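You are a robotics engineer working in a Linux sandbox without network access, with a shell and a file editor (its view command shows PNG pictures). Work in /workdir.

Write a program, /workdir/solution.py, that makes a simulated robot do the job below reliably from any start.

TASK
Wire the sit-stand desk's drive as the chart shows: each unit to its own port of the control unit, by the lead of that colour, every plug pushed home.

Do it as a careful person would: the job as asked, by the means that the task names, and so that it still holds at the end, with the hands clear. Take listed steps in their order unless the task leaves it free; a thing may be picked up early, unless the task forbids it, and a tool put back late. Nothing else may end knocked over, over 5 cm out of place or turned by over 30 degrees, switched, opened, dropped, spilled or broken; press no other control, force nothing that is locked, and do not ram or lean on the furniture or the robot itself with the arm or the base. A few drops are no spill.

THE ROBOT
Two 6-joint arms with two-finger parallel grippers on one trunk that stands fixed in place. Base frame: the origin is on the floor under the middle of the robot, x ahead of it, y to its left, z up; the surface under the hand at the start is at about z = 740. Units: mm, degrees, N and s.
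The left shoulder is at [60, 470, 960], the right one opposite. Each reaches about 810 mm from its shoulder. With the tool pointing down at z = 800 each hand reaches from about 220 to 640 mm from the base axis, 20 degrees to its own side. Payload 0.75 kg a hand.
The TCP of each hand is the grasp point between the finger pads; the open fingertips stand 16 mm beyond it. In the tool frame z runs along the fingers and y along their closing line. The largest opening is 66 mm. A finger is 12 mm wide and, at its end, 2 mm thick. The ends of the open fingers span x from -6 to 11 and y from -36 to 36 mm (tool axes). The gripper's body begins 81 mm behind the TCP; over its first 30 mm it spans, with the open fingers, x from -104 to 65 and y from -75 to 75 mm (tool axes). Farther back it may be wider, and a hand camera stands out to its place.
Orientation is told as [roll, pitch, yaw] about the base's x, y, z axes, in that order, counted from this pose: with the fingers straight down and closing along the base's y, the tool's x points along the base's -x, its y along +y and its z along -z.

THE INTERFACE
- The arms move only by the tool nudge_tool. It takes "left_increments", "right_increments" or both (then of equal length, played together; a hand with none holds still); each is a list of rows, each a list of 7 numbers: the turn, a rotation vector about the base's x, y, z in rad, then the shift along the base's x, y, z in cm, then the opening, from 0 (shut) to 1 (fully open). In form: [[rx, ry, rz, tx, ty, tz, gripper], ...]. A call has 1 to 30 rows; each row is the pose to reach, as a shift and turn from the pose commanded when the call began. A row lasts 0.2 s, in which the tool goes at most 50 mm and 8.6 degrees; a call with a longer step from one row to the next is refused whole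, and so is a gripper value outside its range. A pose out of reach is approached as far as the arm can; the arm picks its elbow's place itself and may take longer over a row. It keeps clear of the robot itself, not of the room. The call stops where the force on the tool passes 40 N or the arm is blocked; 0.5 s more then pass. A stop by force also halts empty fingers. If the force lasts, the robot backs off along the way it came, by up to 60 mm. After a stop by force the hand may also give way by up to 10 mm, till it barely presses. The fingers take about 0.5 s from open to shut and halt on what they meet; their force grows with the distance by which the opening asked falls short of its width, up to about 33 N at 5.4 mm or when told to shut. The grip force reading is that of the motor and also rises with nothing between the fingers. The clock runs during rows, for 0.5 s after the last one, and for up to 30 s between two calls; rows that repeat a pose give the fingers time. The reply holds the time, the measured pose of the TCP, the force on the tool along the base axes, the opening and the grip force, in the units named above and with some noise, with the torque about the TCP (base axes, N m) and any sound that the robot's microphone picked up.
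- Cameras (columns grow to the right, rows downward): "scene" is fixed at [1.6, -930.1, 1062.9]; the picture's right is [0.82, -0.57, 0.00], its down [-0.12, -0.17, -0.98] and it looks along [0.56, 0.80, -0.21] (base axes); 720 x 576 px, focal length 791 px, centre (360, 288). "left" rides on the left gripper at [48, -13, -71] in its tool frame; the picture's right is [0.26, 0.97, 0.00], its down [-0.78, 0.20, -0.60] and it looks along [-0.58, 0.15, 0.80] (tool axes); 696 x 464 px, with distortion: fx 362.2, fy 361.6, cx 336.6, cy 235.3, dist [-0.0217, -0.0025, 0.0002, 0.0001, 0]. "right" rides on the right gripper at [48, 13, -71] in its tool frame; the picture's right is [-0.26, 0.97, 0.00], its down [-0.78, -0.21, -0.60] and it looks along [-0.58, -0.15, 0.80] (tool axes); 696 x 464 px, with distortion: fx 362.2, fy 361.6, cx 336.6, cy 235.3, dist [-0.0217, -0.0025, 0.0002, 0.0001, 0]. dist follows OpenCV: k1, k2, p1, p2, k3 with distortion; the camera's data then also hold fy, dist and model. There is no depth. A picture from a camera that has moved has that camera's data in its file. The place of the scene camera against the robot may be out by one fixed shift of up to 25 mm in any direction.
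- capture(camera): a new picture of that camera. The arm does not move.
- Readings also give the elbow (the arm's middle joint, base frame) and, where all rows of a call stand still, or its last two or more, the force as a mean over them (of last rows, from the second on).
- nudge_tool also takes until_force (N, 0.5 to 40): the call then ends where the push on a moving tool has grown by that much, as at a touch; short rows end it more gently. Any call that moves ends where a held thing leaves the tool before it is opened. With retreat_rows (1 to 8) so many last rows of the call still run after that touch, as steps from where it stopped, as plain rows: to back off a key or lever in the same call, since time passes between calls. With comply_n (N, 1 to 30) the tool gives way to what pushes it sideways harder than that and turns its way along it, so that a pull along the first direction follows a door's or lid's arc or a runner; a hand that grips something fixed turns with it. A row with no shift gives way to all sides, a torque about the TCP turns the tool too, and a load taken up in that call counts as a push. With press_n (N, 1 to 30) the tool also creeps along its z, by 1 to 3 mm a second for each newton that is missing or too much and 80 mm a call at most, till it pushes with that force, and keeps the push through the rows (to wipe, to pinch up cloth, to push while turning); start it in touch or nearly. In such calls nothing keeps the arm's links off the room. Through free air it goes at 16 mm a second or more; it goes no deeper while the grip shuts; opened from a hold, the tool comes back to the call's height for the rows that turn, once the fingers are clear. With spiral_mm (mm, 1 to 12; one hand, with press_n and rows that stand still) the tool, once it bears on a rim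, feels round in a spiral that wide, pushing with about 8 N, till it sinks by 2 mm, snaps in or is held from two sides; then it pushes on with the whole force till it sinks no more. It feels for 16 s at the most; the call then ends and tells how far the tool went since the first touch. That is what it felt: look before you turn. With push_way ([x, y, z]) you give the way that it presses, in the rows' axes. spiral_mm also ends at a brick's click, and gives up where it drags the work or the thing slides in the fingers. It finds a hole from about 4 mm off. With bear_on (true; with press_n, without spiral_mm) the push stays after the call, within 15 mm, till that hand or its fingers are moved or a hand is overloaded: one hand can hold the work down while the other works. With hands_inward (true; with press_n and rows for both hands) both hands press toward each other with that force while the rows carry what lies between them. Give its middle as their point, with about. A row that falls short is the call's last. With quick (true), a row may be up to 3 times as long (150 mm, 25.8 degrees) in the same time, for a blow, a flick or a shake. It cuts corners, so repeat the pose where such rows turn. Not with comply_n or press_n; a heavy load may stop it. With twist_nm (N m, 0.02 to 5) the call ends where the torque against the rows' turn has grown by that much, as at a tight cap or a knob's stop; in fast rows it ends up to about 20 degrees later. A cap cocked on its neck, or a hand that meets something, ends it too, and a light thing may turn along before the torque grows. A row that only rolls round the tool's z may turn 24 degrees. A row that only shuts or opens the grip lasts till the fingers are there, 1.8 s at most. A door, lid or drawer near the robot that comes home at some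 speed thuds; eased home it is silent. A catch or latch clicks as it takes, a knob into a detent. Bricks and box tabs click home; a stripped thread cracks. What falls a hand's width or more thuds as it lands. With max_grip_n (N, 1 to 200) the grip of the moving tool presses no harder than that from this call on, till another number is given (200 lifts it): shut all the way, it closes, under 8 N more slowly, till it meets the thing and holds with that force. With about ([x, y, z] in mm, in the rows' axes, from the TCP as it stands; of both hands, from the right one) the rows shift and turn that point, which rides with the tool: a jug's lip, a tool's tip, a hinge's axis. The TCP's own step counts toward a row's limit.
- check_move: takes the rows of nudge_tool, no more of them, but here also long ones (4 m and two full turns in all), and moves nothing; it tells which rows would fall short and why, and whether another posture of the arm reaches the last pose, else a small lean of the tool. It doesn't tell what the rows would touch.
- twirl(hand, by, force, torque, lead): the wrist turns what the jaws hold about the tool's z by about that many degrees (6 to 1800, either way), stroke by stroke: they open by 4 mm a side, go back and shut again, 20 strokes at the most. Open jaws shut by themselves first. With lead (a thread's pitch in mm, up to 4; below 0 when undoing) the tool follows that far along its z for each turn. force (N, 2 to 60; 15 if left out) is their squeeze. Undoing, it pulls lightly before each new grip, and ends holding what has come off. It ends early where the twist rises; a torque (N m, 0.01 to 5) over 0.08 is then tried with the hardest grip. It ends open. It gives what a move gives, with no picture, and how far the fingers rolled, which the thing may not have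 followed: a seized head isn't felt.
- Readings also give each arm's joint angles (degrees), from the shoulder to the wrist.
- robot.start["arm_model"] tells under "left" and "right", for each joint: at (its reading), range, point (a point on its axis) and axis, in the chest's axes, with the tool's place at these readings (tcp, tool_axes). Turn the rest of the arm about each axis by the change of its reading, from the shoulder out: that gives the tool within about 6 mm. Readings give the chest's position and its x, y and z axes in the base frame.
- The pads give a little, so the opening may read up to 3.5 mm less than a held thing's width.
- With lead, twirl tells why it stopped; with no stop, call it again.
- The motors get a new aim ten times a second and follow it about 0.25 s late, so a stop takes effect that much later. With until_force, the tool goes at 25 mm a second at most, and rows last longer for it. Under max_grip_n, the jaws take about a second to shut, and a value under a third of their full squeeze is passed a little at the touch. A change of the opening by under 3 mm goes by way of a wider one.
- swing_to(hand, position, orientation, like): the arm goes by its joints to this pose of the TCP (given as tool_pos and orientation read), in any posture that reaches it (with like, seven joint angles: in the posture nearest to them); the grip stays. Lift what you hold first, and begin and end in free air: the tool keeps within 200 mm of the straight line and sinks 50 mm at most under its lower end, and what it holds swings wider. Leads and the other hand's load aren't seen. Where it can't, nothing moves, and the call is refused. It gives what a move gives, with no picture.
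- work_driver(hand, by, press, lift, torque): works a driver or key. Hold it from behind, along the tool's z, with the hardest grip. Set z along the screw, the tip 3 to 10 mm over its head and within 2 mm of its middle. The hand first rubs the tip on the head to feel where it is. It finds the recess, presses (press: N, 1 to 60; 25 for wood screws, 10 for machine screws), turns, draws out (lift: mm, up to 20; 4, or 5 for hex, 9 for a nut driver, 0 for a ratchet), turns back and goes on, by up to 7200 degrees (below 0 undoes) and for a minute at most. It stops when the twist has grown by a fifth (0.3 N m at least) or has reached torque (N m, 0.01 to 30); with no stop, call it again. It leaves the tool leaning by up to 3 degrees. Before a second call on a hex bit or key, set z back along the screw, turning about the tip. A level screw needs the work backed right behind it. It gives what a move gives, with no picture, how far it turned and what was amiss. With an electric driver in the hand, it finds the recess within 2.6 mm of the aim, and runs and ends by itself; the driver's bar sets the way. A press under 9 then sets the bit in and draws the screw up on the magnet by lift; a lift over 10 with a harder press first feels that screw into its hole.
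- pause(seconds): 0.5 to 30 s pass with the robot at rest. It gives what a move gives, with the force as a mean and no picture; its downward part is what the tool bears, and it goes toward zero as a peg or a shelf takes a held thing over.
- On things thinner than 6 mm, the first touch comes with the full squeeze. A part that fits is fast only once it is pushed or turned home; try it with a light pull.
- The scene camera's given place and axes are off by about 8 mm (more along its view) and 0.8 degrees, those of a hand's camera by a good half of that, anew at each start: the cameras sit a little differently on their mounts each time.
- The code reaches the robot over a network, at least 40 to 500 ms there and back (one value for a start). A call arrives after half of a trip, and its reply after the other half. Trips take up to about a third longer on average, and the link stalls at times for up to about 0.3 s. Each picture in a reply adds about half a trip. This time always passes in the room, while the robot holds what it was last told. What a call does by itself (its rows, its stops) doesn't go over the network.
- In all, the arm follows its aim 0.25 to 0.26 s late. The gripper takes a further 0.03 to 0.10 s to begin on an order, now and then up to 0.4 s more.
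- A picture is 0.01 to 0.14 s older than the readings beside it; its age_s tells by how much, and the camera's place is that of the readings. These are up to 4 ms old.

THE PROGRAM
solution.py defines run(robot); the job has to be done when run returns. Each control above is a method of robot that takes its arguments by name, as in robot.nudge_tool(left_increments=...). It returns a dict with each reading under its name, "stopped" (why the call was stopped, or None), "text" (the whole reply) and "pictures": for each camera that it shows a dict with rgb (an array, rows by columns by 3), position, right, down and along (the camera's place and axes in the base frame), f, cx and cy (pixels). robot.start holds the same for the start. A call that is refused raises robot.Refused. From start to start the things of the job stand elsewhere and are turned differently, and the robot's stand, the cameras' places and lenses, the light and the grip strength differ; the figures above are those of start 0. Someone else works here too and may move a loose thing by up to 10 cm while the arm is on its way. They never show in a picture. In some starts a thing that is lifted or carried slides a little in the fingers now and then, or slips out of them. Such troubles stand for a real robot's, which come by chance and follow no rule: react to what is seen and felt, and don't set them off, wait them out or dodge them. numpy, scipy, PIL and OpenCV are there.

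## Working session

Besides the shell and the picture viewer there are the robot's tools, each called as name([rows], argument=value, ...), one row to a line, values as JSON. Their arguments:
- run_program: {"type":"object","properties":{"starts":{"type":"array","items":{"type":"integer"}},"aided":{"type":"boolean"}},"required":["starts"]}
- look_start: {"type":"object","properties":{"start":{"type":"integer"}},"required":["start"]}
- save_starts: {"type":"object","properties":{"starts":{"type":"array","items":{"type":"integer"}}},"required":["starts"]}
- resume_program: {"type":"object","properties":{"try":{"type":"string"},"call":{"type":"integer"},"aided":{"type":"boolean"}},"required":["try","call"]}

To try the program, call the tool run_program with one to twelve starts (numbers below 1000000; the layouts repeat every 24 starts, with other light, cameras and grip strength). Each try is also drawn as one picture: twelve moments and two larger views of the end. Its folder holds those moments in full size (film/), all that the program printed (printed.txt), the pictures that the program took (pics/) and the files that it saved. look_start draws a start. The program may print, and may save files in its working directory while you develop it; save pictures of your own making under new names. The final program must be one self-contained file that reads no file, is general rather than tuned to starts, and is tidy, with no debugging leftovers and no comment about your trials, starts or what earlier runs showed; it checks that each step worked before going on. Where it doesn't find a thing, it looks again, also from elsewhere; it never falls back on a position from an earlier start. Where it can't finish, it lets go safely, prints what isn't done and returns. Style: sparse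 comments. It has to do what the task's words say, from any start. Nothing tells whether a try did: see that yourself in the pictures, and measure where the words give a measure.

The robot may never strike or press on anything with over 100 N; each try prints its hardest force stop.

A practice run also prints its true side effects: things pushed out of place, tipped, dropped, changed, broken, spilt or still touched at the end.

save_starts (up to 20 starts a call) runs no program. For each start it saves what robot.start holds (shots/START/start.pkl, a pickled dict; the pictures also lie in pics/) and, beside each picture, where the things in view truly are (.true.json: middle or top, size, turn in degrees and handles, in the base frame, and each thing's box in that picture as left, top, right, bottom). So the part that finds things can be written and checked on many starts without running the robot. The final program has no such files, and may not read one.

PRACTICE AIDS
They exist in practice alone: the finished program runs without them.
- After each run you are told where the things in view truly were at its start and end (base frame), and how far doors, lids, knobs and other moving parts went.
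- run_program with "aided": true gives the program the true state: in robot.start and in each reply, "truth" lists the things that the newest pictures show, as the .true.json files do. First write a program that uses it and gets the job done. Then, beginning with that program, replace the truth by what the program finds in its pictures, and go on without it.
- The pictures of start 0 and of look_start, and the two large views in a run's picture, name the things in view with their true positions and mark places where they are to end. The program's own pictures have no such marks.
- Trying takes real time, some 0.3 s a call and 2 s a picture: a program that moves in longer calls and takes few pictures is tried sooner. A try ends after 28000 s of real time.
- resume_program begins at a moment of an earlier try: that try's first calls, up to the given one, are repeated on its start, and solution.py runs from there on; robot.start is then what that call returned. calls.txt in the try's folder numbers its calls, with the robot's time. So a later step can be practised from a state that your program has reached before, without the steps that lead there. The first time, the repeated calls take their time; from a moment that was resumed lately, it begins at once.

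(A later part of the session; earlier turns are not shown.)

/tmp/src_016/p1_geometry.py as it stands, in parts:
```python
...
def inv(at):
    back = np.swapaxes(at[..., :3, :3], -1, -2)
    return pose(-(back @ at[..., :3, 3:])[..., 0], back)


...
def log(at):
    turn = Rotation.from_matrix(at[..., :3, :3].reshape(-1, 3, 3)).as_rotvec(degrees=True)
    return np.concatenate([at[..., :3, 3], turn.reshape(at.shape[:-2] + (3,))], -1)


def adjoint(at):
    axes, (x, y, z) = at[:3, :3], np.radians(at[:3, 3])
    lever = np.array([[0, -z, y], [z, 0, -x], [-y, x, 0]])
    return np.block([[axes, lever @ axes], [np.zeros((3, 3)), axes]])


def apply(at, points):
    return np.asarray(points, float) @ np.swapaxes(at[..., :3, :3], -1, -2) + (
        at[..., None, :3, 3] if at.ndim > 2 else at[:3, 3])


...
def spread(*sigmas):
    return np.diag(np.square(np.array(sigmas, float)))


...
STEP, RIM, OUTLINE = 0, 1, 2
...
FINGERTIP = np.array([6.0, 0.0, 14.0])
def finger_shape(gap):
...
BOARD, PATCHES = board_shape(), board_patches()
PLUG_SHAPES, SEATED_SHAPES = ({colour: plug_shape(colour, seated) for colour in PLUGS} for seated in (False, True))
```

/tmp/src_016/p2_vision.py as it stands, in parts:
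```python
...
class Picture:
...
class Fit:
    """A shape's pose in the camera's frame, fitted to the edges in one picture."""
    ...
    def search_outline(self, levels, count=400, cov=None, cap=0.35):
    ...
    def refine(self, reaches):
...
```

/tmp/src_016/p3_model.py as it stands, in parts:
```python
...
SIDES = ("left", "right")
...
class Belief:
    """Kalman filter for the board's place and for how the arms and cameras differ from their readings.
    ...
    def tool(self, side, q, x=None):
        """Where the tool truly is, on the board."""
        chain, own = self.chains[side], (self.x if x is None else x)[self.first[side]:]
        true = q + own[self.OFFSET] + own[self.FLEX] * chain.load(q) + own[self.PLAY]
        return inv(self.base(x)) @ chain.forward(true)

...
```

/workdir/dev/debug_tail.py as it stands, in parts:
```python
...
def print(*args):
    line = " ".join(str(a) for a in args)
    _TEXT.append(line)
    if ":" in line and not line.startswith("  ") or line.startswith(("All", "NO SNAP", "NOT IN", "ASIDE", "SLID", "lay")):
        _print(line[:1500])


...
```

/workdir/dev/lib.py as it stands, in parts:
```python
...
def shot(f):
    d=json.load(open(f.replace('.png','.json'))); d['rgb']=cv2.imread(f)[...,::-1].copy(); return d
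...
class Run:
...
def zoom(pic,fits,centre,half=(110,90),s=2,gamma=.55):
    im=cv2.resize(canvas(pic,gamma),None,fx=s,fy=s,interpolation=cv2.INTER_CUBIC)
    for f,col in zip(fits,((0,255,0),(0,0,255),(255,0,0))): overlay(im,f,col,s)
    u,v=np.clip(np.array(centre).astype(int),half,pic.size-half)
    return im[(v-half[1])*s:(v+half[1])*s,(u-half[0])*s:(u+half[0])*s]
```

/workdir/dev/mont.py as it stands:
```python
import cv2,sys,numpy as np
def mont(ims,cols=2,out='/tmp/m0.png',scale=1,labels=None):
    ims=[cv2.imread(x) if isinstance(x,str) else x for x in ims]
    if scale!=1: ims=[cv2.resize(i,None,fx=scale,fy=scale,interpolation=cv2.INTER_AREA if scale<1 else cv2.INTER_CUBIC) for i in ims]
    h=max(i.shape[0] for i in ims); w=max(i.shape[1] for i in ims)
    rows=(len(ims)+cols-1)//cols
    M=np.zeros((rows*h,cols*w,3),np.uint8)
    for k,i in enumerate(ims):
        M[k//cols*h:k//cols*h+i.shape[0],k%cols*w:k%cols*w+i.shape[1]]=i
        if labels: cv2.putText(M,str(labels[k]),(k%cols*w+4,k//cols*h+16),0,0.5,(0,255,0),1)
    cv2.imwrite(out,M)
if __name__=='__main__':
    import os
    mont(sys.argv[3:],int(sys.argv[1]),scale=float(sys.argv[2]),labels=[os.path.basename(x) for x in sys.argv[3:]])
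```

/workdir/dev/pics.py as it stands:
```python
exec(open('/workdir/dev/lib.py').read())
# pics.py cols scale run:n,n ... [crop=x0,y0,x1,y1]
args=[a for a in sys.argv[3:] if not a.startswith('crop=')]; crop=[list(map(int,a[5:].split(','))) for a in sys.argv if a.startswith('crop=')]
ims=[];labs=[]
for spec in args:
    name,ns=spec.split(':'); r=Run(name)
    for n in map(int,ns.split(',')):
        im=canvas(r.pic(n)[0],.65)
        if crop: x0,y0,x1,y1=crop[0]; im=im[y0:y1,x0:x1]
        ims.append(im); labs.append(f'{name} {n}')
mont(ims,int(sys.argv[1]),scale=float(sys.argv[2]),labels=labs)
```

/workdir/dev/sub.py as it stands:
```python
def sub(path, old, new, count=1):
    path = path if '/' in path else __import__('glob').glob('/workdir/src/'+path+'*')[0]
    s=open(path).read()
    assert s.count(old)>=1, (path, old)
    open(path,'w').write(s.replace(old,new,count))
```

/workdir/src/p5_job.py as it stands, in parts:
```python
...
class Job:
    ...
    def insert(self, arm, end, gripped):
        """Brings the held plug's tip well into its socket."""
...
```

```bash
cd /workdir && python3 dev/pics.py 3 0.7 017_start13:89,90,91,92,94,95,99,113,114 && cp /tmp/m0.png /tmp/a.png; sed -n '474,477p;618,646p' runs/017_start13/debug.txt | cut -c1-130
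```

```text
   [pic 89] call 716 left
   board (0.616341710573755, 285) [-0.89 -2.34  0.17  0.53  0.28 -0.09]
found 1.1 [-110.59  239.26    3.87] [-0.06  1.78 55.45]
==== bump sensor yellow left 15 True False [-13.83   0.    12.13]
   [pic 112] call 940 right
   bump sensor yellow [-15.61 194.56   4.56] [1.52 1.17 6.57]
   [pic 113] call 943 left
found 0.9 [-16.15 193.81   5.09] [-1.29  0.04  6.04]
==== bump sensor yellow left 15 False False [-32.83   0.    12.13]
   [pic 114] call 947 left
follow 0.64 [ 0.36  0.13  0.37 -0.08 -0.92  0.31]
gap 15.5 offset [ 1.94 -0.51  5.71 -0.23 -0.25  0.1 ]
bump sensor: the fingers missed it
   [pic 115] call 957 left
found 1.6 [-15.66 195.73   5.24] [-1.19 -0.37  7.2 ]
==== bump sensor yellow left 15 True False [-13.83   0.    15.33]
   [pic 116] call 961 left
follow 0.75 [-0.31  0.18  0.54  0.51 -0.77  0.43]
gap 15.8 offset [-0.83 -1.03  2.59 -0.32  0.01 -0.16]
   [pic 117] call 971 left
check 0.34 [-0.41  0.12 -0.03 -0.01 -0.56 -0.07] 0.44 [-5.68  1.31  4.59 -0.05  1.2  -0.18]
   [pic 118] call 976 left
check 0.33 [-0.43  0.1   0.02  0.   -0.67 -0.12] 0.51 [ 9.87  0.16 -1.24  0.05 26.09  0.29]
SLID
-8 [-18.39  -1.07  -0.18  -0.13  -0.12   0.09] [ 1.  -2.1  3.9]
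-5 [-16.8    0.51  -1.74   0.29   0.4   -0.27] [-4.8  4.9 -1.7]
-2 [-12.84  -0.58   2.51  -0.26  -0.23   0.28] [-3.7  6.9  0.1]
push 0.0 [-10.13  -0.85   2.73  -0.7   -0.23   0.1 ] [-2.6  2.5  0.8]
push 0.0 [-8.1  -0.57  4.16 -0.52 -0.41 -0.06] [-5.4  6.3  2.9]
push 0.0 [-5.59 -0.95  5.74 -0.59 -0.52 -0.02] [-7.   8.7  2.5]
   [pic 119] call 988 left
seat bump sensor False [0.37 0.36 0.38 0.41] 0.42 79 [-5.71 -1.58  0.48  0.49  8.45  8.84]
behind [-6.86  1.08 -0.37  0.04  0.37  0.1 ] [-8.2  9.4  4.7] 9.6
```

View /tmp/a.png

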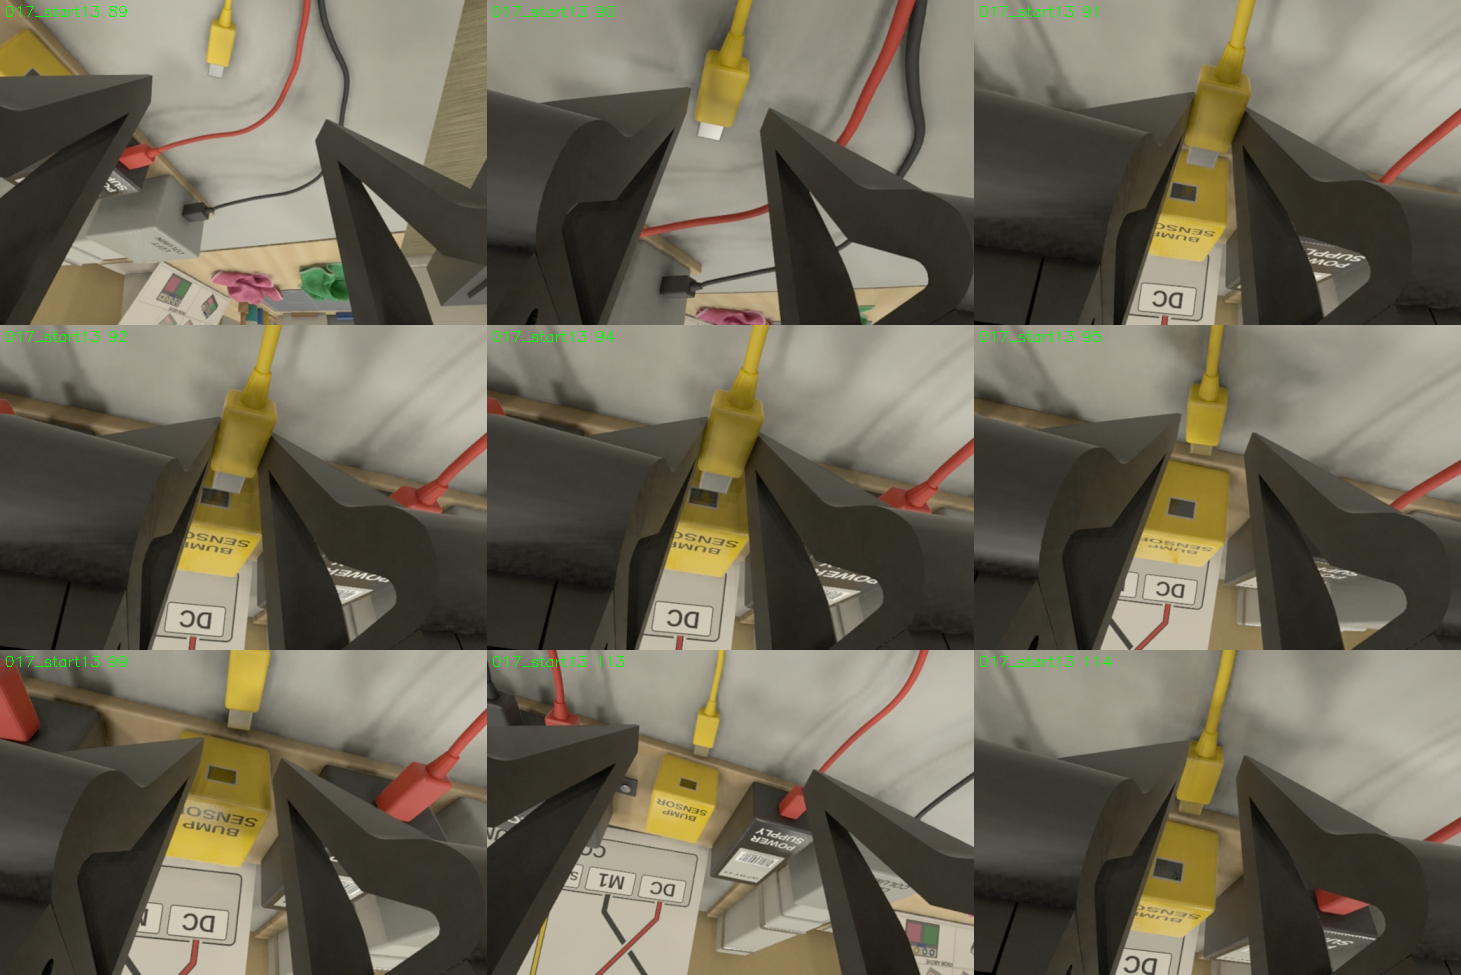

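```bash
cd /workdir && grep -E "^====|^gap|^check|NOT IN" runs/017_start13/debug.txt | cut -c1-110 | awk '/^====/{n=0} /^check/{n++; if(n>2) next} {print}' | head -60; cat src/p3_model.py
```

```text
==== DC red right 25 True False [-16.48   0.    12.86]
gap 15.9 offset [-0.13 -0.09  0.22 -0.16  0.19 -0.03]
check 0.61 [-1.01 -0.6   0.34  0.01 -0.42 -0.14] 0.7 [-1.42 -0.5   0.67  0.   -0.81 -0.1 ]
check 0.63 [-0.79 -0.64  0.19 -0.03 -0.17 -0.16] 0.66 [-1.49 -0.44  0.76  0.03 -0.64 -0.12]
==== KEYS blue right 15 True False [-13.83   0.    12.13]
gap 16.0 offset [ 0.67  0.49  0.65 -0.06 -0.07  0.03]
check 0.73 [-0.44 -0.45  0.43 -0.18 -0.61  0.28] 0.75 [-0.52 -0.4   0.57 -0.17 -0.89  0.36]
check 0.73 [-0.54 -0.59  0.53 -0.11 -0.58 -0.15] 0.73 [-0.67 -0.56  0.67 -0.12 -0.62 -0.17]
==== M1 black right 15 True False [-13.83   0.    10.63]
gap 18.8 offset [0.39 0.03 0.33 0.09 0.06 0.1 ]
check 0.23 [-3.03 -0.53 -2.02 -0.1  -0.24 -0.19] 0.62 [ -2.47   0.01  -2.06  -0.05 -16.17   0.3 ]
check 0.69 [ 0.08 -0.08 -0.1  -0.01 -0.41  0.17] 0.65 [ 0.08 -0.13  0.04 -0.04 -1.13  0.2 ]
==== M2 black right 15 True False [-13.83   0.    10.63]
gap 18.8 offset [ 0.68 -0.21  0.12 -0.11 -0.13  0.23]
check 0.64 [-0.41 -0.47  0.49  0.06 -0.84  0.11] 0.61 [-0.44 -0.44  0.58  0.05 -1.08  0.16]
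check 0.63 [-0.3  -0.62  0.45  0.01 -0.91 -0.15] 0.63 [-0.29 -0.61  0.5   0.   -1.25 -0.12]
==== SENSE yellow right 40 True False [-20.4   0.   13.1]
gap 15.9 offset [-0.74 -0.57 -0.28 -0.03  0.14 -0.11]
check 0.5 [-1.09 -0.97 -0.3   0.01 -0.4  -0.41] 0.73 [-2.98 -0.7   0.35 -0.12 -0.97 -0.77]
check 0.66 [-0.04 -0.09  0.04  0.08  0.1   0.05] 0.67 [ 0.3  -0.18 -0.06 -0.07 -0.05 -0.35]
==== USB white right 9 True False [-12.26   0.    11.45]
gap 15.9 offset [ 0.33  0.08  0.08  0.06  0.03 -0.17]
check 0.49 [-1.14 -0.31  0.41  0.07 -0.2   0.12] 0.65 [-1.78 -0.09  0.72 -0.03  2.67 -0.1 ]
check 0.61 [-0.33  0.03  0.46 -0.1  -0.64 -0.08] 0.61 [-0.37  0.04  0.5  -0.11 -0.57 -0.07]
==== USB white right 15 True True [-13.83   0.    12.13]
gap 15.8 offset [-0.92 -0.02 -0.39 -0.03  0.08 -0.07]
==== power supply red left 15 True False [-13.83   0.    12.13]
gap 17.4 offset [-0.54 -1.55  4.16 -0.2  -0.17 -0.14]
check 0.27 [-0.41  0.19 -0.72  0.03  0.56 -0.02] 0.49 [-6.95  1.08  7.91 -0.16  1.73  0.33]
check 0.41 [-0.2   0.16 -0.01 -0.12 -0.63  0.25] 0.54 [ 1.35  1.22 -4.07  0.04  3.8   1.  ]
NOT IN
NOT IN
==== keypad blue right 9 True False [-12.26   0.    11.45]
gap 16.0 offset [ 0.66 -2.38  1.89  0.02 -0.26 -0.24]
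check 0.76 [ 0.53 -0.53  2.07  0.12 -1.55 -0.62] 0.78 [ 0.45 -0.55  2.3   0.13 -2.24 -0.67]
check 0.75 [ 0.5  -0.57  2.07  0.08 -1.5  -0.6 ] 0.76 [ 0.42 -0.6   2.3   0.04 -2.08 -0.69]
==== left column black left 9 True False [-12.26   0.     9.95]
gap 19.0 offset [-0.83 -0.38  4.61  0.07 -0.1  -0.56]
check 0.39 [ 0.21  0.04 -0.03 -0.02 -0.67  0.03] 0.59 [-6.23  0.92  5.82 -0.02  4.94  0.18]
check 0.52 [ 0.09  0.14 -0.15  0.07  0.14  0.07] 0.48 [ 2.69  0.82 -2.52  0.05  1.26  0.23]
NOT IN
==== right column black right 9 True False [-12.26   0.     9.95]
gap 18.9 offset [ 1.58  0.49  0.53 -0.   -0.25  0.32]
check 0.32 [-1.39 -0.36 -1.68  0.05  0.45 -0.24] 0.66 [ -1.03  -0.5    1.66  -0.03 -23.84  -0.25]
check 0.77 [-0.01 -0.05 -0.01 -0.05 -0.39 -0.09] 0.81 [ 0.04 -0.04  0.03 -0.03 -1.01 -0.02]
NOT IN
NOT IN
NOT IN
==== right column black right 9 True False [-12.26   0.     9.95]
gap 18.8 offset [ 0.51  0.2  -0.65  0.04  0.09  0.13]
check 0.45 [-0.72 -0.43  0.55  0.04 -0.39 -0.38] 0.64 [-0.92 -0.24  1.47  0.   -4.94  0.11]
check 0.76 [ 0.06 -0.15 -0.13 -0.13 -0.16 -0.07] 0.76 [ 0.09 -0.14 -0.15 -0.11 -0.26 -0.03]
==== bump sensor yellow left 15 True False [-13.83   0.    12.13]
gap 15.7 offset [-1.97 -1.26  5.67 -0.32  0.04 -0.1 ]
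check 0.34 [-0.55  0.08 -0.07  0.06 -0.42 -0.11] 0.44 [-5.42  1.83  4.81 -0.13 -4.12  0.41]
check 0.29 [-0.56 -0.01 -0.04  0.05 -0.47 -0.14] 0.45 [-5.76  1.74  4.64 -0.12 -0.17  0.27]
NOT IN
==== bump sensor yellow left 15 True True [-13.83   0.    12.13]
gap 0.0 offset [-0.37 -0.28  0.32 -0.16 -0.06 -0.24]
==== charge pad white right 15 True False [-13.83   0.    12.13]


JOINTS = [0, 1, 3, 4, 5, 6]
SIDES = ("left", "right")


def read_tool(reply, side):
    return pose(reply[side + "_tool_pos"], euler(*reply[side + "_orientation"]) @ DOWN)


class Chain:
    """An arm's kinematics as its readings tell them."""

    def __init__(self, model, chest):
        self.rest, self.limits = np.array(model["at"])[JOINTS], np.array(model["range"])[JOINTS]
        self.points, self.axes = np.array(model["point"])[JOINTS] + chest, unit(np.array(model["axis"])[JOINTS])
        self.tool = pose(np.add(model["tcp"], chest), Rotation.from_matrix(np.transpose(model["tool_axes"])).as_matrix())

    def links(self, q):
        turns = Rotation.from_rotvec(self.axes * np.radians(q - self.rest)[:, None]).as_matrix()
        axes, points, turned, moved = np.zeros((6, 3)), np.zeros((6, 3)), np.eye(3), np.zeros(3)
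        for k, turn in enumerate(turns):
            axes[k], points[k] = turned @ self.axes[k], turned @ self.points[k] + moved
            turned = turned @ turn
            moved = points[k] - turned @ self.points[k]
        return pose(moved, turned) @ self.tool, points, axes

    def forward(self, q):
        return self.links(q)[0]

    def slope(self, q):
        """The tool's twist, in its own axes, for a degree of each joint."""
        at, points, axes = self.links(q)
        return np.hstack([np.radians(np.cross(axes, at[:3, 3] - points)) @ at[:3, :3], axes @ at[:3, :3]]).T

    def load(self, q):
        """Rough torque of gravity on each joint, N m."""
        at, points, axes = self.links(q)
        masses = np.array([(points[1] + points[2]) / 2, (points[2] + points[4]) / 2, apply(at, (10, 0, -120))])
        lever = np.array([(masses[k:] - point).sum(0) for point, k in zip(points, (0, 0, 1, 2, 2, 2))])
        return (np.cross(lever, (0, 0, -0.0085)) * axes).sum(1)

    def solve(self, goal, q, forward=None):
        """Joint angles near q for a tool pose, or None."""
        for _ in range(30):
            miss = log(inv((forward or self.forward)(q)) @ goal)
            if np.abs(miss).max() < 0.005:
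                return q
            slope = self.slope(q)
            step = np.linalg.solve(slope.T @ slope + 1e-4 * np.eye(6), slope.T @ miss)
            q = q + step * min(1, 20 / np.abs(step).max())
        return None

    def sharpen(self, at, q):
        """Joint readings are coarse; the tool's pose tells them more finely."""
        weight, fine = np.diag([44, 44, 44, 200, 200, 200]), q
        for _ in range(3):
            slope = self.slope(fine)
            pull = slope.T @ weight @ log(inv(self.forward(fine)) @ at) + 10 * (q - fine)
            fine = fine + np.linalg.solve(slope.T @ weight @ slope + 10 * np.eye(6), pull)
        return fine

    def stretch(self, q):
        points = self.links(q)[1]
        return np.linalg.norm(points[4] - points[1])


class Belief:
    """Kalman filter for the board's place and for how the arms and cameras differ from their readings.

    For each arm it holds joint offsets, joint flex under gravity, a passing error of the joints
    and the camera's mounting error.
    """

    OFFSET, FLEX, PLAY, MOUNT = (np.arange(6) + 6 * k for k in range(4))
    PLAY_SIGMA = np.array([0.08, 0.08, 0.08, 0.2, 0.2, 0.2])

    def __init__(self, start):
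        self.chains = {s: Chain(start["arm_model"][s], np.array(start["chest position"])) for s in SIDES}
        self.given = {s: inv(read_tool(start, s)) @ Picture(start["pictures"][s]).read for s in SIDES}
        self.board, self.placed = pose((500, 0, 740)), False
        self.first, self.last = dict(left=6, right=30), {}
        arm = [1.5, 1.5, 2, 3.5, 3.5, 3.5] + [0.3, 0.3, 0.4, 1, 1, 1] + list(self.PLAY_SIGMA) + [3, 3, 4, 1, 1, 1]
        self.x, self.cov = np.zeros(54), spread(50, 130, 3, 0.2, 0.2, 4, *arm, *arm)

    def base(self, x=None):
        return self.board @ exp((self.x if x is None else x)[:6])

    def tool(self, side, q, x=None):
        """Where the tool truly is, on the board."""
        chain, own = self.chains[side], (self.x if x is None else x)[self.first[side]:]
        true = q + own[self.OFFSET] + own[self.FLEX] * chain.load(q) + own[self.PLAY]
        return inv(self.base(x)) @ chain.forward(true)

    def mount(self, side, x=None):
        return self.given[side] @ exp((self.x if x is None else x)[self.first[side] + self.MOUNT])

    def camera(self, side, q, x=None):
        return self.tool(side, q, x) @ self.mount(side, x)

    def joints(self, side, goal, near):
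        return self.chains[side].solve(goal, near, lambda q: self.tool(side, q))

    def travel(self, side, q):
        keep = np.exp(-np.abs(q - self.last.get(side, q)).sum() / 25 - 0.02)
        play, self.last[side] = self.first[side] + self.PLAY, q
        self.x[play] *= keep
        self.cov[play] *= keep
        self.cov[:, play] *= keep
        self.cov[play, play] += (1 - keep ** 2) * self.PLAY_SIGMA ** 2

    def linear(self, view, x):
        at = view(x)
        return at, log(inv(at) @ np.array([view(x + 0.01 * e) for e in np.eye(len(x))])).T / 0.01

    def expect(self, view):
        at, slope = self.linear(view, self.x)
        return at, slope @ self.cov @ slope.T

    def absorb(self, view, fit, floor=np.zeros((6, 6))):
        x = self.x
        for _ in range(3):
            at, slope = self.linear(view, x)
            away = log(inv(fit.at) @ at) + slope @ (self.x - x)
            gain = self.cov @ slope.T @ np.linalg.inv(np.eye(6) + fit.info @ (slope @ self.cov @ slope.T + floor))
            x, before = self.x + gain @ (fit.pull - fit.info @ away), x
            if np.abs(x - before).max() < 0.5:
                break
        cov = self.cov - gain @ fit.info @ slope @ self.cov
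        self.x, self.cov = x, (cov + cov.T) / 2

    def see_fingers(self, side, picture, gap):
        def view(x):
            return inv(self.mount(side, x))

        at, cov = self.expect(view)
        floor = spread(0.3, 0.3, 0.3, 0.3, 0.3, 0.3)
        fit = Fit(picture, finger_shape(gap), at, cov + floor, "black")
        fit.search_outline((12, 8, 6, 4, 3, 2), cap=0.15).refine((4, 3, 2, 2))
        if fit.share > 0.7:
            self.absorb(view, fit, floor)
        return fit.share > 0.7

    def see_board(self, side, q, picture):
        def view(x):
            return inv(self.camera(side, q, x))

        self.travel(side, q)
        at, cov = self.expect(view)
        about = adjoint(inv(at) @ inv(self.mount(side)))
        fit = fit_board(picture, at, 2 * cov + about @ spread(0.5, 0.5, 0.5, 0.2, 0.2, 0.2) @ about.T, not self.placed)
        good = fit.share > 0.75 and fit.count > 250 if not self.placed else fit.share > 0.55 and fit.count > 15
        if good and not self.placed:
            found = picture.read @ fit.at
            self.board, self.placed = pose((*found[:2, 3], 741)), True
        if good:
            self.absorb(view, fit)
        picture.camera = self.camera(side, q)
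        return fit if good else None
```

```bash
cd /workdir && cat > dev/t_x.py <<'EOF'
exec(open('/workdir/dev/lib.py').read())
ims=[];labs=[]
for spec in sys.argv[1:]:
    name,ns=spec.split(':'); r=Run(name)
    for n in map(int,ns.split(',')):
        pic,p=r.pic(n); tool=inv(p['mount']); fits=[Fit(pic,finger_shape(p['gap']),tool,np.eye(6),'black',np.zeros_like(pic.covered))]
        if p['held']: fits.append(Fit(pic,PLUG_SHAPES[p['held'][0]],tool@p['held'][1],np.eye(6),p['held'][0],np.zeros_like(pic.covered)))
        else: fits.append(Fit(pic,BOARD,inv(p['camera']),np.eye(6),None,pic.fingers))
        ims.append(zoom(pic,fits,(348,180),(170,160),2)); labs.append(f'{name} {n}')
        print(n,p['side'],'mount',log(inv(Belief(r.LOG[0][2]|{'pictures':{s:shot(glob.glob(r.dir+f'/pics/000_{s}.png')[0]) for s in SIDES}}).given[p['side']])@p['mount']) if glob.glob(r.dir+'/pics/000_left.png') else p['mount'][:3,3], p['board'], p['jump'])
mont(ims,3,scale=.7,labels=labs)
EOF
python3 dev/t_x.py 017_start13:91,114,117 017_start14:75,76,77 && cp /tmp/m0.png /tmp/a.png
```

```text
91 left mount [ 2.89  2.7   6.99 -0.43 -0.79  0.93] (0.9275703243044919, 66) [ 1.02  0.14  0.72  0.    0.31 -0.32]
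114 left mount [ 2.66  2.68  6.95 -0.44 -0.69  0.99] (0.8690550881063142, 133) [-0.04 -0.1  -0.02  0.06  0.04 -0.  ]
117 left mount [ 2.57  2.67  6.95 -0.45 -0.64  1.02] (0.9450074588960927, 72) [-0.3   0.14  0.31 -0.1  -0.16  0.14]
75 right mount [ 3.17 -3.04 -2.68  0.18  0.1   0.57] (0.8318596301682079, 242) [ 0.06 -0.12  0.42  0.06  0.02 -0.05]
76 left mount [ 2.51  0.21 -9.67 -0.13  0.17 -0.35] (0.7979668229812561, 475) [-0.08  0.73  0.6  -0.21  0.05 -0.09]
77 left mount [ 2.43  0.22 -9.65 -0.11  0.2  -0.33] (0.7745182345659704, 201) [-0.68 -0.04  0.93  0.    0.06 -0.14]
```

View /tmp/a.png

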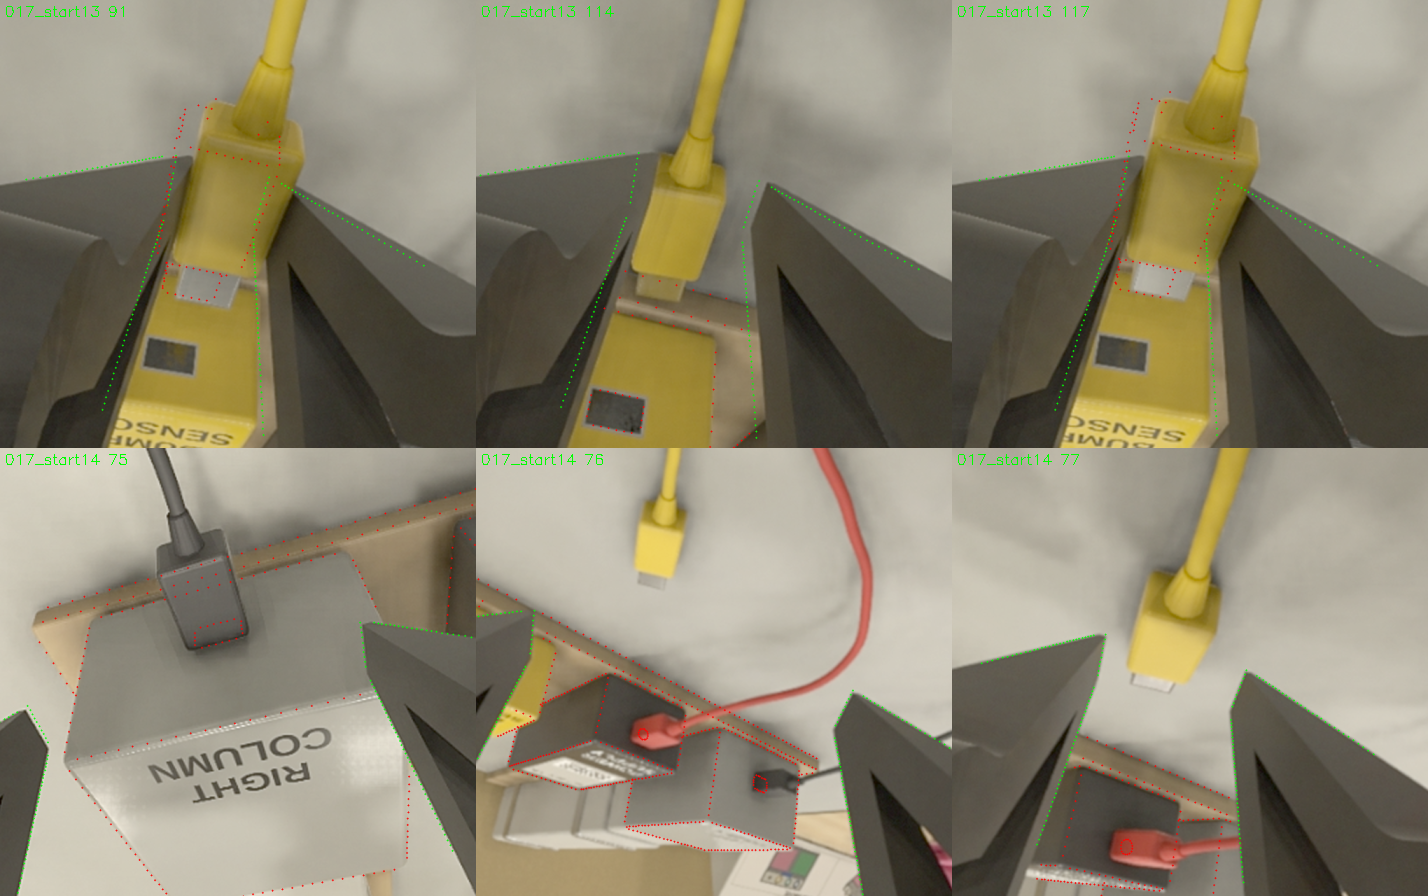

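```bash
cd /workdir && cat > dev/t_mount.py <<'EOF'
exec(open('/workdir/dev/lib.py').read())
name,side=sys.argv[1:3]
r=Run(name); st=r.LOG[0][2]|{'pictures':{s:shot(r.dir+f'/pics/000_{s}.png') for s in SIDES}}
given=Belief(st).given[side]; k=0
for p in r.PICS:
    if p['side']!=side: continue
    pic=r.pic(p['n'])[0] if p['n'] else Picture(st['pictures'][side])
    pic.covered[:]=0
    line=f"{p['n']} gap {p['gap']} {log(inv(given)@p['mount'])} board {p['board'] and round(p['board'][0],2)}"
    if p['gap']>20:
        Ad=adjoint(given); cov=Ad@spread(3,3,4,1,1,1)@Ad.T
        f=Fit(pic,finger_shape(p['gap']),inv(given),cov,'black').search_outline((12,8,6,4,3,2),cap=.15).refine((4,3,2,2))
        line+=f"  free fit {f.share:.2f} {f.count} {log(inv(given)@inv(f.at))}"
    print(line); k+=1
    if k>int(sys.argv[3]): break
EOF
python3 dev/t_mount.py 017_start13 left 16
```

```text
0 gap 65.9 [ 3.23  2.74  7.14 -0.37 -0.88  0.76] board 0.85  free fit 0.89 160 [-0.47  4.95 -1.25 -0.42 -0.18  0.08]
1 gap 65.9 [ 3.49  2.75  7.18 -0.37 -1.05  0.75] board 0.91  free fit 0.97 160 [-0.4   4.79 -1.14 -0.49 -0.23  0.05]
2 gap 65.9 [ 3.58  2.79  7.2  -0.35 -1.12  0.75] board 0.91  free fit 0.97 160 [-0.38  4.85 -1.15 -0.46 -0.24  0.05]
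3 gap 65.9 [ 3.54  2.84  7.2  -0.31 -1.09  0.77] board 0.79  free fit 0.95 160 [-0.3   4.84 -1.11 -0.45 -0.29  0.05]
49 gap 65.9 [ 3.42  2.78  7.19 -0.35 -1.03  0.8 ] board 0.85  free fit 0.98 160 [-0.32  4.81 -1.19 -0.48 -0.28  0.03]
50 gap 65.9 [ 3.4   2.79  7.19 -0.34 -1.02  0.81] board 0.85  free fit 0.99 160 [-0.39  4.83 -1.12 -0.45 -0.23  0.06]
51 gap 65.9 [ 3.31  2.87  7.19 -0.28 -0.96  0.84] board 0.69  free fit 0.97 160 [-0.33  4.85 -1.15 -0.45 -0.27  0.06]
52 gap 65.9 [ 3.35  3.02  7.18 -0.19 -0.98  0.83] board 0.64  free fit 0.99 160 [-0.45  4.79 -1.12 -0.48 -0.21  0.05]
53 gap 28.9 [ 3.31  3.    7.16 -0.21 -0.95  0.85] board 0.97  free fit 0.98 160 [-0.04  5.13 -0.77 -0.2  -0.44 -0.01]
54 gap 16.0 [ 3.22  2.53  7.1  -0.56 -0.91  0.86] board 0.96
55 gap 16.0 [ 3.18  2.52  7.09 -0.57 -0.89  0.87] board 0.77
56 gap 16.0 [ 3.21  2.54  7.08 -0.56 -0.91  0.86] board 0.89
57 gap 16.0 [ 3.17  2.51  7.08 -0.57 -0.89  0.87] board 0.76
58 gap 16.0 [ 3.15  2.53  7.07 -0.57 -0.88  0.88] board 0.93
59 gap 16.0 [ 3.11  2.51  7.07 -0.58 -0.85  0.89] board 0.8
60 gap 65.7 [ 3.13  2.53  7.06 -0.57 -0.86  0.88] board 0.89  free fit 0.77 160 [-2.23  3.48 -0.09 -0.73  0.79 -0.62]
67 gap 65.7 [ 3.14  2.59  7.04 -0.54 -0.89  0.87] board 0.67  free fit 0.98 160 [-0.36  4.8  -1.13 -0.48 -0.26  0.06]
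```

```bash
cd /workdir && cat > dev/t_mount2.py <<'EOF'
exec(open('/workdir/dev/lib.py').read())
import time
rows=[]
for name in sorted(os.path.basename(d) for d in glob.glob('/workdir/runs/01[567]_*')):
    r=Run(name); st=r.LOG[0][2]|{'pictures':{s:shot(r.dir+f'/pics/000_{s}.png') for s in SIDES}}
    for side in SIDES:
        given=Belief(st).given[side]; fits=[]
        for p in [p for p in r.PICS if p['side']==side and p['gap']>60][:4]:
            pic=r.pic(p['n'])[0] if p['n'] else Picture(st['pictures'][side]); pic.covered[:]=0
            Ad=adjoint(given); cov=Ad@spread(3,3,4,1,1,1)@Ad.T
            for k in range(3):
                f=Fit(pic,finger_shape(p['gap']),inv(given),cov,'black').search_outline((12,8,6,4,3,2),cap=.15).refine((4,3,2,2))
                fits.append((f.share,apply(f.at,FINGERTIP),p['n']))
        top=np.median([x for s,x,n in sorted(fits,key=lambda t:-t[0])[:4]],0)
        used=apply(inv([p for p in r.PICS if p['side']==side][-1]['mount']),FINGERTIP)
        err=np.array([np.linalg.norm(x-top) for s,x,n in fits]); sh=np.array([s for s,x,n in fits])
        print(name,side,'used-top',used-top,'best',sh.max().round(2),'good min',sh[err<.8].min().round(2),'bad',(err>.8).sum(),'bad max',sh[err>.8].max(initial=0).round(2), err[err>.8].max(initial=0).round(1))
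EOF
time python3 dev/t_mount2.py
```

```text
015_start1 left used-top [ 0.01 -0.1  -0.18] best 0.96 good min 0.86 bad 0 bad max 0.0 0.0
015_start1 right used-top [-0.2  -0.27  0.05] best 0.98 good min 0.89 bad 0 bad max 0.0 0.0
015_start3 left used-top [-0.11 -0.1  -0.05] best 0.97 good min 0.94 bad 0 bad max 0.0 0.0
015_start3 right used-top [ 0.15 -0.09 -0.03] best 0.99 good min 0.86 bad 1 bad max 0.75 5.4
015_start4 left used-top [0.13 0.14 0.03] best 0.98 good min 0.92 bad 0 bad max 0.0 0.0
015_start4 right used-top [-0.26 -0.08  0.04] best 0.99 good min 0.81 bad 0 bad max 0.0 0.0
015_start5 left used-top [ 0.14  0.05 -0.13] best 0.94 good min 0.88 bad 0 bad max 0.0 0.0
015_start5 right used-top [-0.22 -0.03 -0.11] best 0.94 good min 0.9 bad 0 bad max 0.0 0.0
015_start8 left used-top [-0.09  0.09 -0.22] best 0.98 good min 0.94 bad 0 bad max 0.0 0.0
015_start8 right used-top [ 0.11 -0.19 -0.1 ] best 0.99 good min 0.94 bad 1 bad max 0.91 8.9
015_start9 left used-top [ 0.08 -0.01  0.02] best 0.97 good min 0.89 bad 0 bad max 0.0 0.0
015_start9 right used-top [-0.2  -0.02 -0.15] best 0.94 good min 0.87 bad 0 bad max 0.0 0.0
016_start1 left used-top [ 0.04 -0.07 -0.12] best 0.96 good min 0.86 bad 0 bad max 0.0 0.0
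016_start1 right used-top [-0.15 -0.19  0.07] best 0.98 good min 0.89 bad 0 bad max 0.0 0.0
016_start10 left used-top [ 0.57  0.42 -0.13] best 0.94 good min 0.9 bad 0 bad max 0.0 0.0
016_start10 right used-top [-0.73 -0.1  -0.51] best 0.98 good min 0.85 bad 0 bad max 0.0 0.0
016_start11 left used-top [-0.27 -0.21 -0.02] best 0.98 good min 0.89 bad 0 bad max 0.0 0.0
016_start11 right used-top [ 0.33 -0.21  0.01] best 0.98 good min 0.87 bad 0 bad max 0.0 0.0
016_start12 left used-top [ 0.05  0.   -0.13] best 0.98 good min 0.91 bad 0 bad max 0.0 0.0
016_start12 right used-top [-0.19 -0.03  0.07] best 1.0 good min 0.96 bad 1 bad max 0.88 9.1
016_start8 left used-top [-0.06  0.01 -0.09] best 0.98 good min 0.94 bad 0 bad max 0.0 0.0
016_start8 right used-top [ 0.08 -0.12  0.03] best 0.99 good min 0.94 bad 0 bad max 0.0 0.0
016_start9 left used-top [ 0.03 -0.02  0.02] best 0.96 good min 0.89 bad 0 bad max 0.0 0.0
016_start9 right used-top [-0.12 -0.03 -0.09] best 0.95 good min 0.87 bad 0 bad max 0.0 0.0
017_start13 left used-top [-2.69  2.28 -8.03] best 0.97 good min 0.89 bad 2 bad max 0.88 9.0
017_start13 right used-top [-0.17  0.07 -0.11] best 0.99 good min 0.85 bad 0 bad max 0.0 0.0
017_start14 left used-top [-0.03 -0.05 -0.08] best 0.98 good min 0.92 bad 2 bad max 0.89 8.5
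017_start14 right used-top [-0.02 -0.12 -0.14] best 0.93 good min 0.9 bad 0 bad max 0.0 0.0
017_start15 left used-top [ 0.06 -0.   -0.06] best 0.94 good min 0.9 bad 0 bad max 0.0 0.0
017_start15 right used-top [-0.17 -0.07 -0.14] best 0.99 good min 0.92 bad 1 bad max 0.91 8.1
017_start16 left used-top [-2.47  1.76 -6.59] best 0.98 good min 0.94 bad 3 bad max 0.91 7.3
017_start16 right used-top [-0.2   0.24 -0.17] best 0.99 good min 0.93 bad 0 bad max 0.0 0.0
017_start17 left used-top [-0.01  0.04 -0.06] best 0.97 good min 0.9 bad 0 bad max 0.0 0.0
017_start17 right used-top [-0.09  0.   -0.16] best 0.98 good min 0.89 bad 0 bad max 0.0 0.0
017_start18 left used-top [ 0.03 -0.03 -0.13] best 0.97 good min 0.93 bad 0 bad max 0.0 0.0
017_start18 right used-top [ 0.04 -0.04  0.01] best 0.98 good min 0.91 bad 1 bad max 0.72 6.3
017_start19 left used-top [-0.    0.06 -0.12] best 0.97 good min 0.92 bad 0 bad max 0.0 0.0
017_start19 right used-top [-0.08 -0.07 -0.11] best 0.97 good min 0.93 bad 0 bad max 0.0 0.0
017_start20 left used-top [-0.21 -0.08 -0.24] best 0.94 good min 0.89 bad 0 bad max 0.0 0.0
017_start20 right used-top [ 0.19 -0.29 -0.15] best 0.97 good min 0.92 bad 0 bad max 0.0 0.0
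real	1m53.449s
user	1m46.076s
sys	0m9.383s
```

```bash
cd /workdir && cat > dev/t_mount3.py <<'EOF'
exec(open('/workdir/dev/lib.py').read())
for name,side in [('017_start13','left'),('017_start16','left'),('017_start14','left'),('017_start15','right'),('015_start8','right'),('016_start12','right')]:
    r=Run(name); st=r.LOG[0][2]|{'pictures':{s:shot(r.dir+f'/pics/000_{s}.png') for s in SIDES}}
    given=Belief(st).given[side]
    for p in [p for p in r.PICS if p['side']==side and p['gap']>60][:2]:
        pic=r.pic(p['n'])[0] if p['n'] else Picture(st['pictures'][side]); pic.covered[:]=0
        Ad=adjoint(given); cov=Ad@spread(3,3,4,1,1,1)@Ad.T; fits=[]
        for k in range(14):
            f=Fit(pic,finger_shape(p['gap']),inv(given),cov,'black').search_outline((12,8,6,4,3,2),cap=.15).refine((4,3,2,2))
            fits.append((f.share,f.score,apply(f.at,FINGERTIP),f))
        z=np.array([f[2][2] for f in fits]); far=z>z.max()-2
        print(name,side,p['n'],'far',far.sum(),np.array([(f[0],f[1]) for f,k in zip(fits,far) if k]).mean(0),'near',(~far).sum(),np.array([(f[0],f[1]) for f,k in zip(fits,far) if not k]).reshape(-1,2).max(0,initial=0), z.min().round(1), z.max().round(1))
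        if name=='017_start13' and p['n']==0:
            a=[f[3] for f,k in zip(fits,far) if k][:1]+[f[3] for f,k in zip(fits,far) if not k][:1]
            mont([zoom(pic,a,(348,200),(340,200),2)],1,scale=1,labels=['x'])
EOF
python3 dev/t_mount3.py; cp /tmp/m0.png /tmp/a.png
```

```text
017_start13 left 0 far 6 [0.9  0.81] near 8 [0.88 0.86] 87.1 95.5
017_start13 left 1 far 14 [0.96 0.87] near 0 [0. 0.] 95.3 95.3
017_start16 left 0 far 14 [0.91 0.78] near 0 [0. 0.] 92.9 92.9
017_start16 left 1 far 14 [0.96 0.95] near 0 [0. 0.] 99.5 99.5
017_start14 left 0 far 12 [0.94 0.79] near 2 [0.9  0.69] 96.5 104.3
017_start14 left 1 far 13 [0.98 0.89] near 1 [0.89 0.82] 96.4 104.2
017_start15 right 0 far 14 [0.92 0.85] near 0 [0. 0.] 103.1 103.1
017_start15 right 4 far 14 [0.93 0.84] near 0 [0. 0.] 103.1 103.1
015_start8 right 0 far 14 [0.97 0.88] near 0 [0. 0.] 104.6 104.6
015_start8 right 3 far 14 [0.94 0.82] near 0 [0. 0.] 104.6 104.6
016_start12 right 0 far 14 [0.96 0.89] near 0 [0. 0.] 101.4 101.4
016_start12 right 4 far 12 [0.96 0.82] near 2 [0.88 0.83] 93.1 101.5
```

View /tmp/a.png

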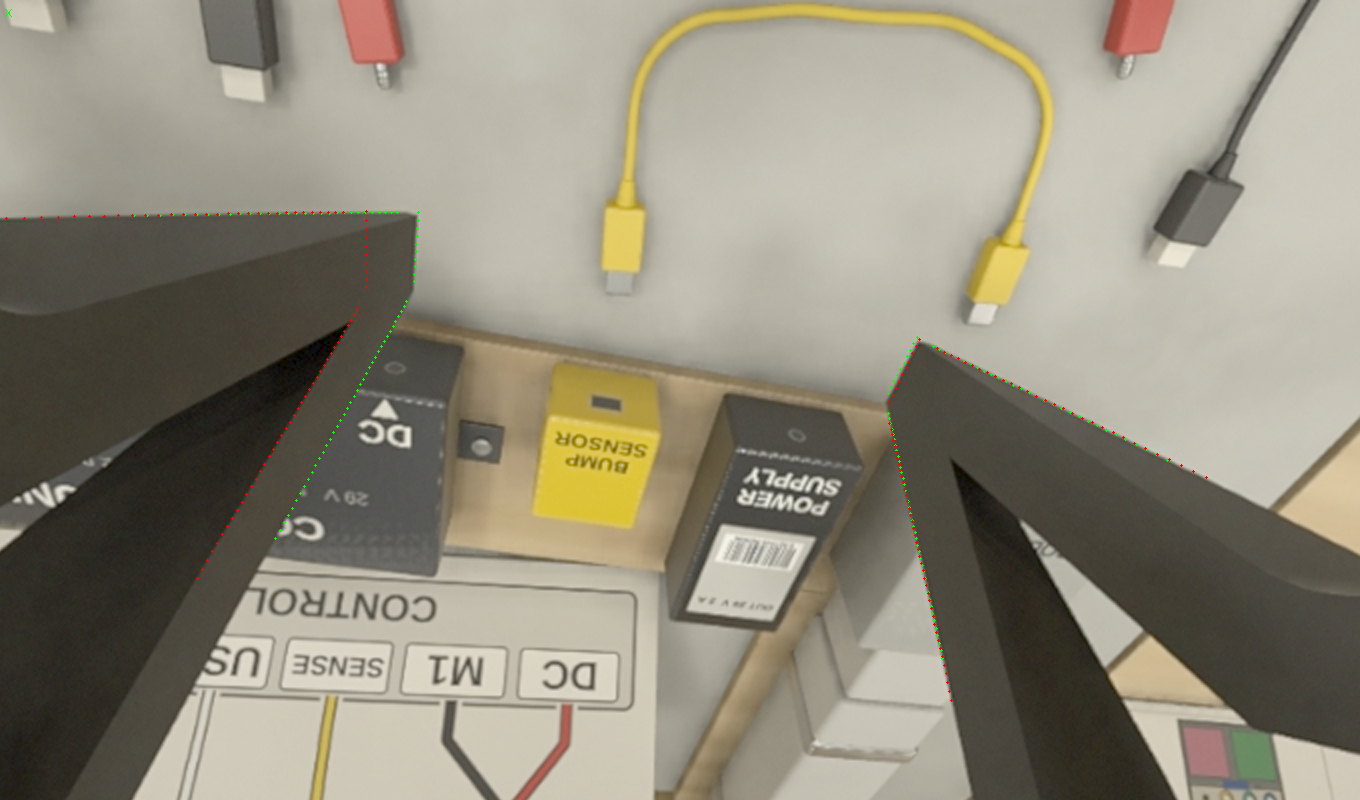

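```bash
cd /workdir && cat > /tmp/e3.py <<'EOF'
import sys; sys.path.insert(0,'/workdir/dev')
from sub import sub
sub('p1','''        for a, b, count in ((p[0], p[1], 30), (p[2], p[3], 10), (p[3], p[4], 40)):
            shape.line(a + 0.05 * (b - a), b - 0.05 * (b - a), count, side=side, kind=OUTLINE)''','''        for a, b, count, weight in ((p[0], p[1], 30, 1), (p[2], p[3], 16, 3), (p[3], p[4], 40, 0.7)):
            shape.line(a + 0.05 * (b - a), b - 0.05 * (b - a), count, side=side, kind=OUTLINE, weight=weight)''')
EOF
python3 /tmp/e3.py; cat > dev/t_mount2.py <<'EOF'
exec(open('/workdir/dev/lib.py').read())
good,bad,first=[],[],[]
for name in sorted(os.path.basename(d) for d in glob.glob('/workdir/runs/01[567]_*')):
    r=Run(name); st=r.LOG[0][2]|{'pictures':{s:shot(r.dir+f'/pics/000_{s}.png') for s in SIDES}}
    for side in SIDES:
        given=Belief(st).given[side]; fits=[]
        for p in [p for p in r.PICS if p['side']==side and p['gap']>60][:4]:
            pic=r.pic(p['n'])[0] if p['n'] else Picture(st['pictures'][side]); pic.covered[:]=0
            Ad=adjoint(given); cov=Ad@spread(3,3,4,1,1,1)@Ad.T
            for k in range(4):
                f=Fit(pic,finger_shape(p['gap']),inv(given),cov,'black').search_outline((12,8,6,4,3,2),cap=.15).refine((4,3,2,2))
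                fits.append((f.share,apply(f.at,FINGERTIP),p['n']))
        top=np.median([x for s,x,n in sorted(fits,key=lambda t:-t[0])[:6]],0)
        err=np.array([np.linalg.norm(x-top) for s,x,n in fits]); sh=np.array([s for s,x,n in fits])
        good+=list(sh[err<.8]); bad+=[(name,side,round(s,2),round(e,1)) for s,e in zip(sh[err>.8].tolist(),err[err>.8].tolist())]; first.append((sh[:4].max(),err[np.argmax(sh[:4])]))
print(np.percentile(good,[0,1,5,50]),len(good)); print(bad); print(np.sort(np.array(first)[:,0])[:8], np.sort(np.array(first)[:,1])[-8:])
EOF
time python3 dev/t_mount2.py
```

```text
[0.81 0.87 0.91 0.96] 633
[('015_start3', 'right', 0.59, 1.8), ('015_start4', 'right', 0.58, 4.0), ('015_start4', 'right', 0.57, 3.5), ('015_start4', 'right', 0.59, 4.1), ('015_start4', 'right', 0.56, 3.8), ('017_start17', 'left', 0.74, 7.8), ('017_start17', 'left', 0.74, 7.8)]
[0.59 0.81 0.87 0.87 0.87 0.89 0.89 0.91] [0.13 0.14 0.15 0.2  0.2  0.2  0.28 4.05]
real	3m0.891s
user	2m45.129s
sys	0m14.168s
```

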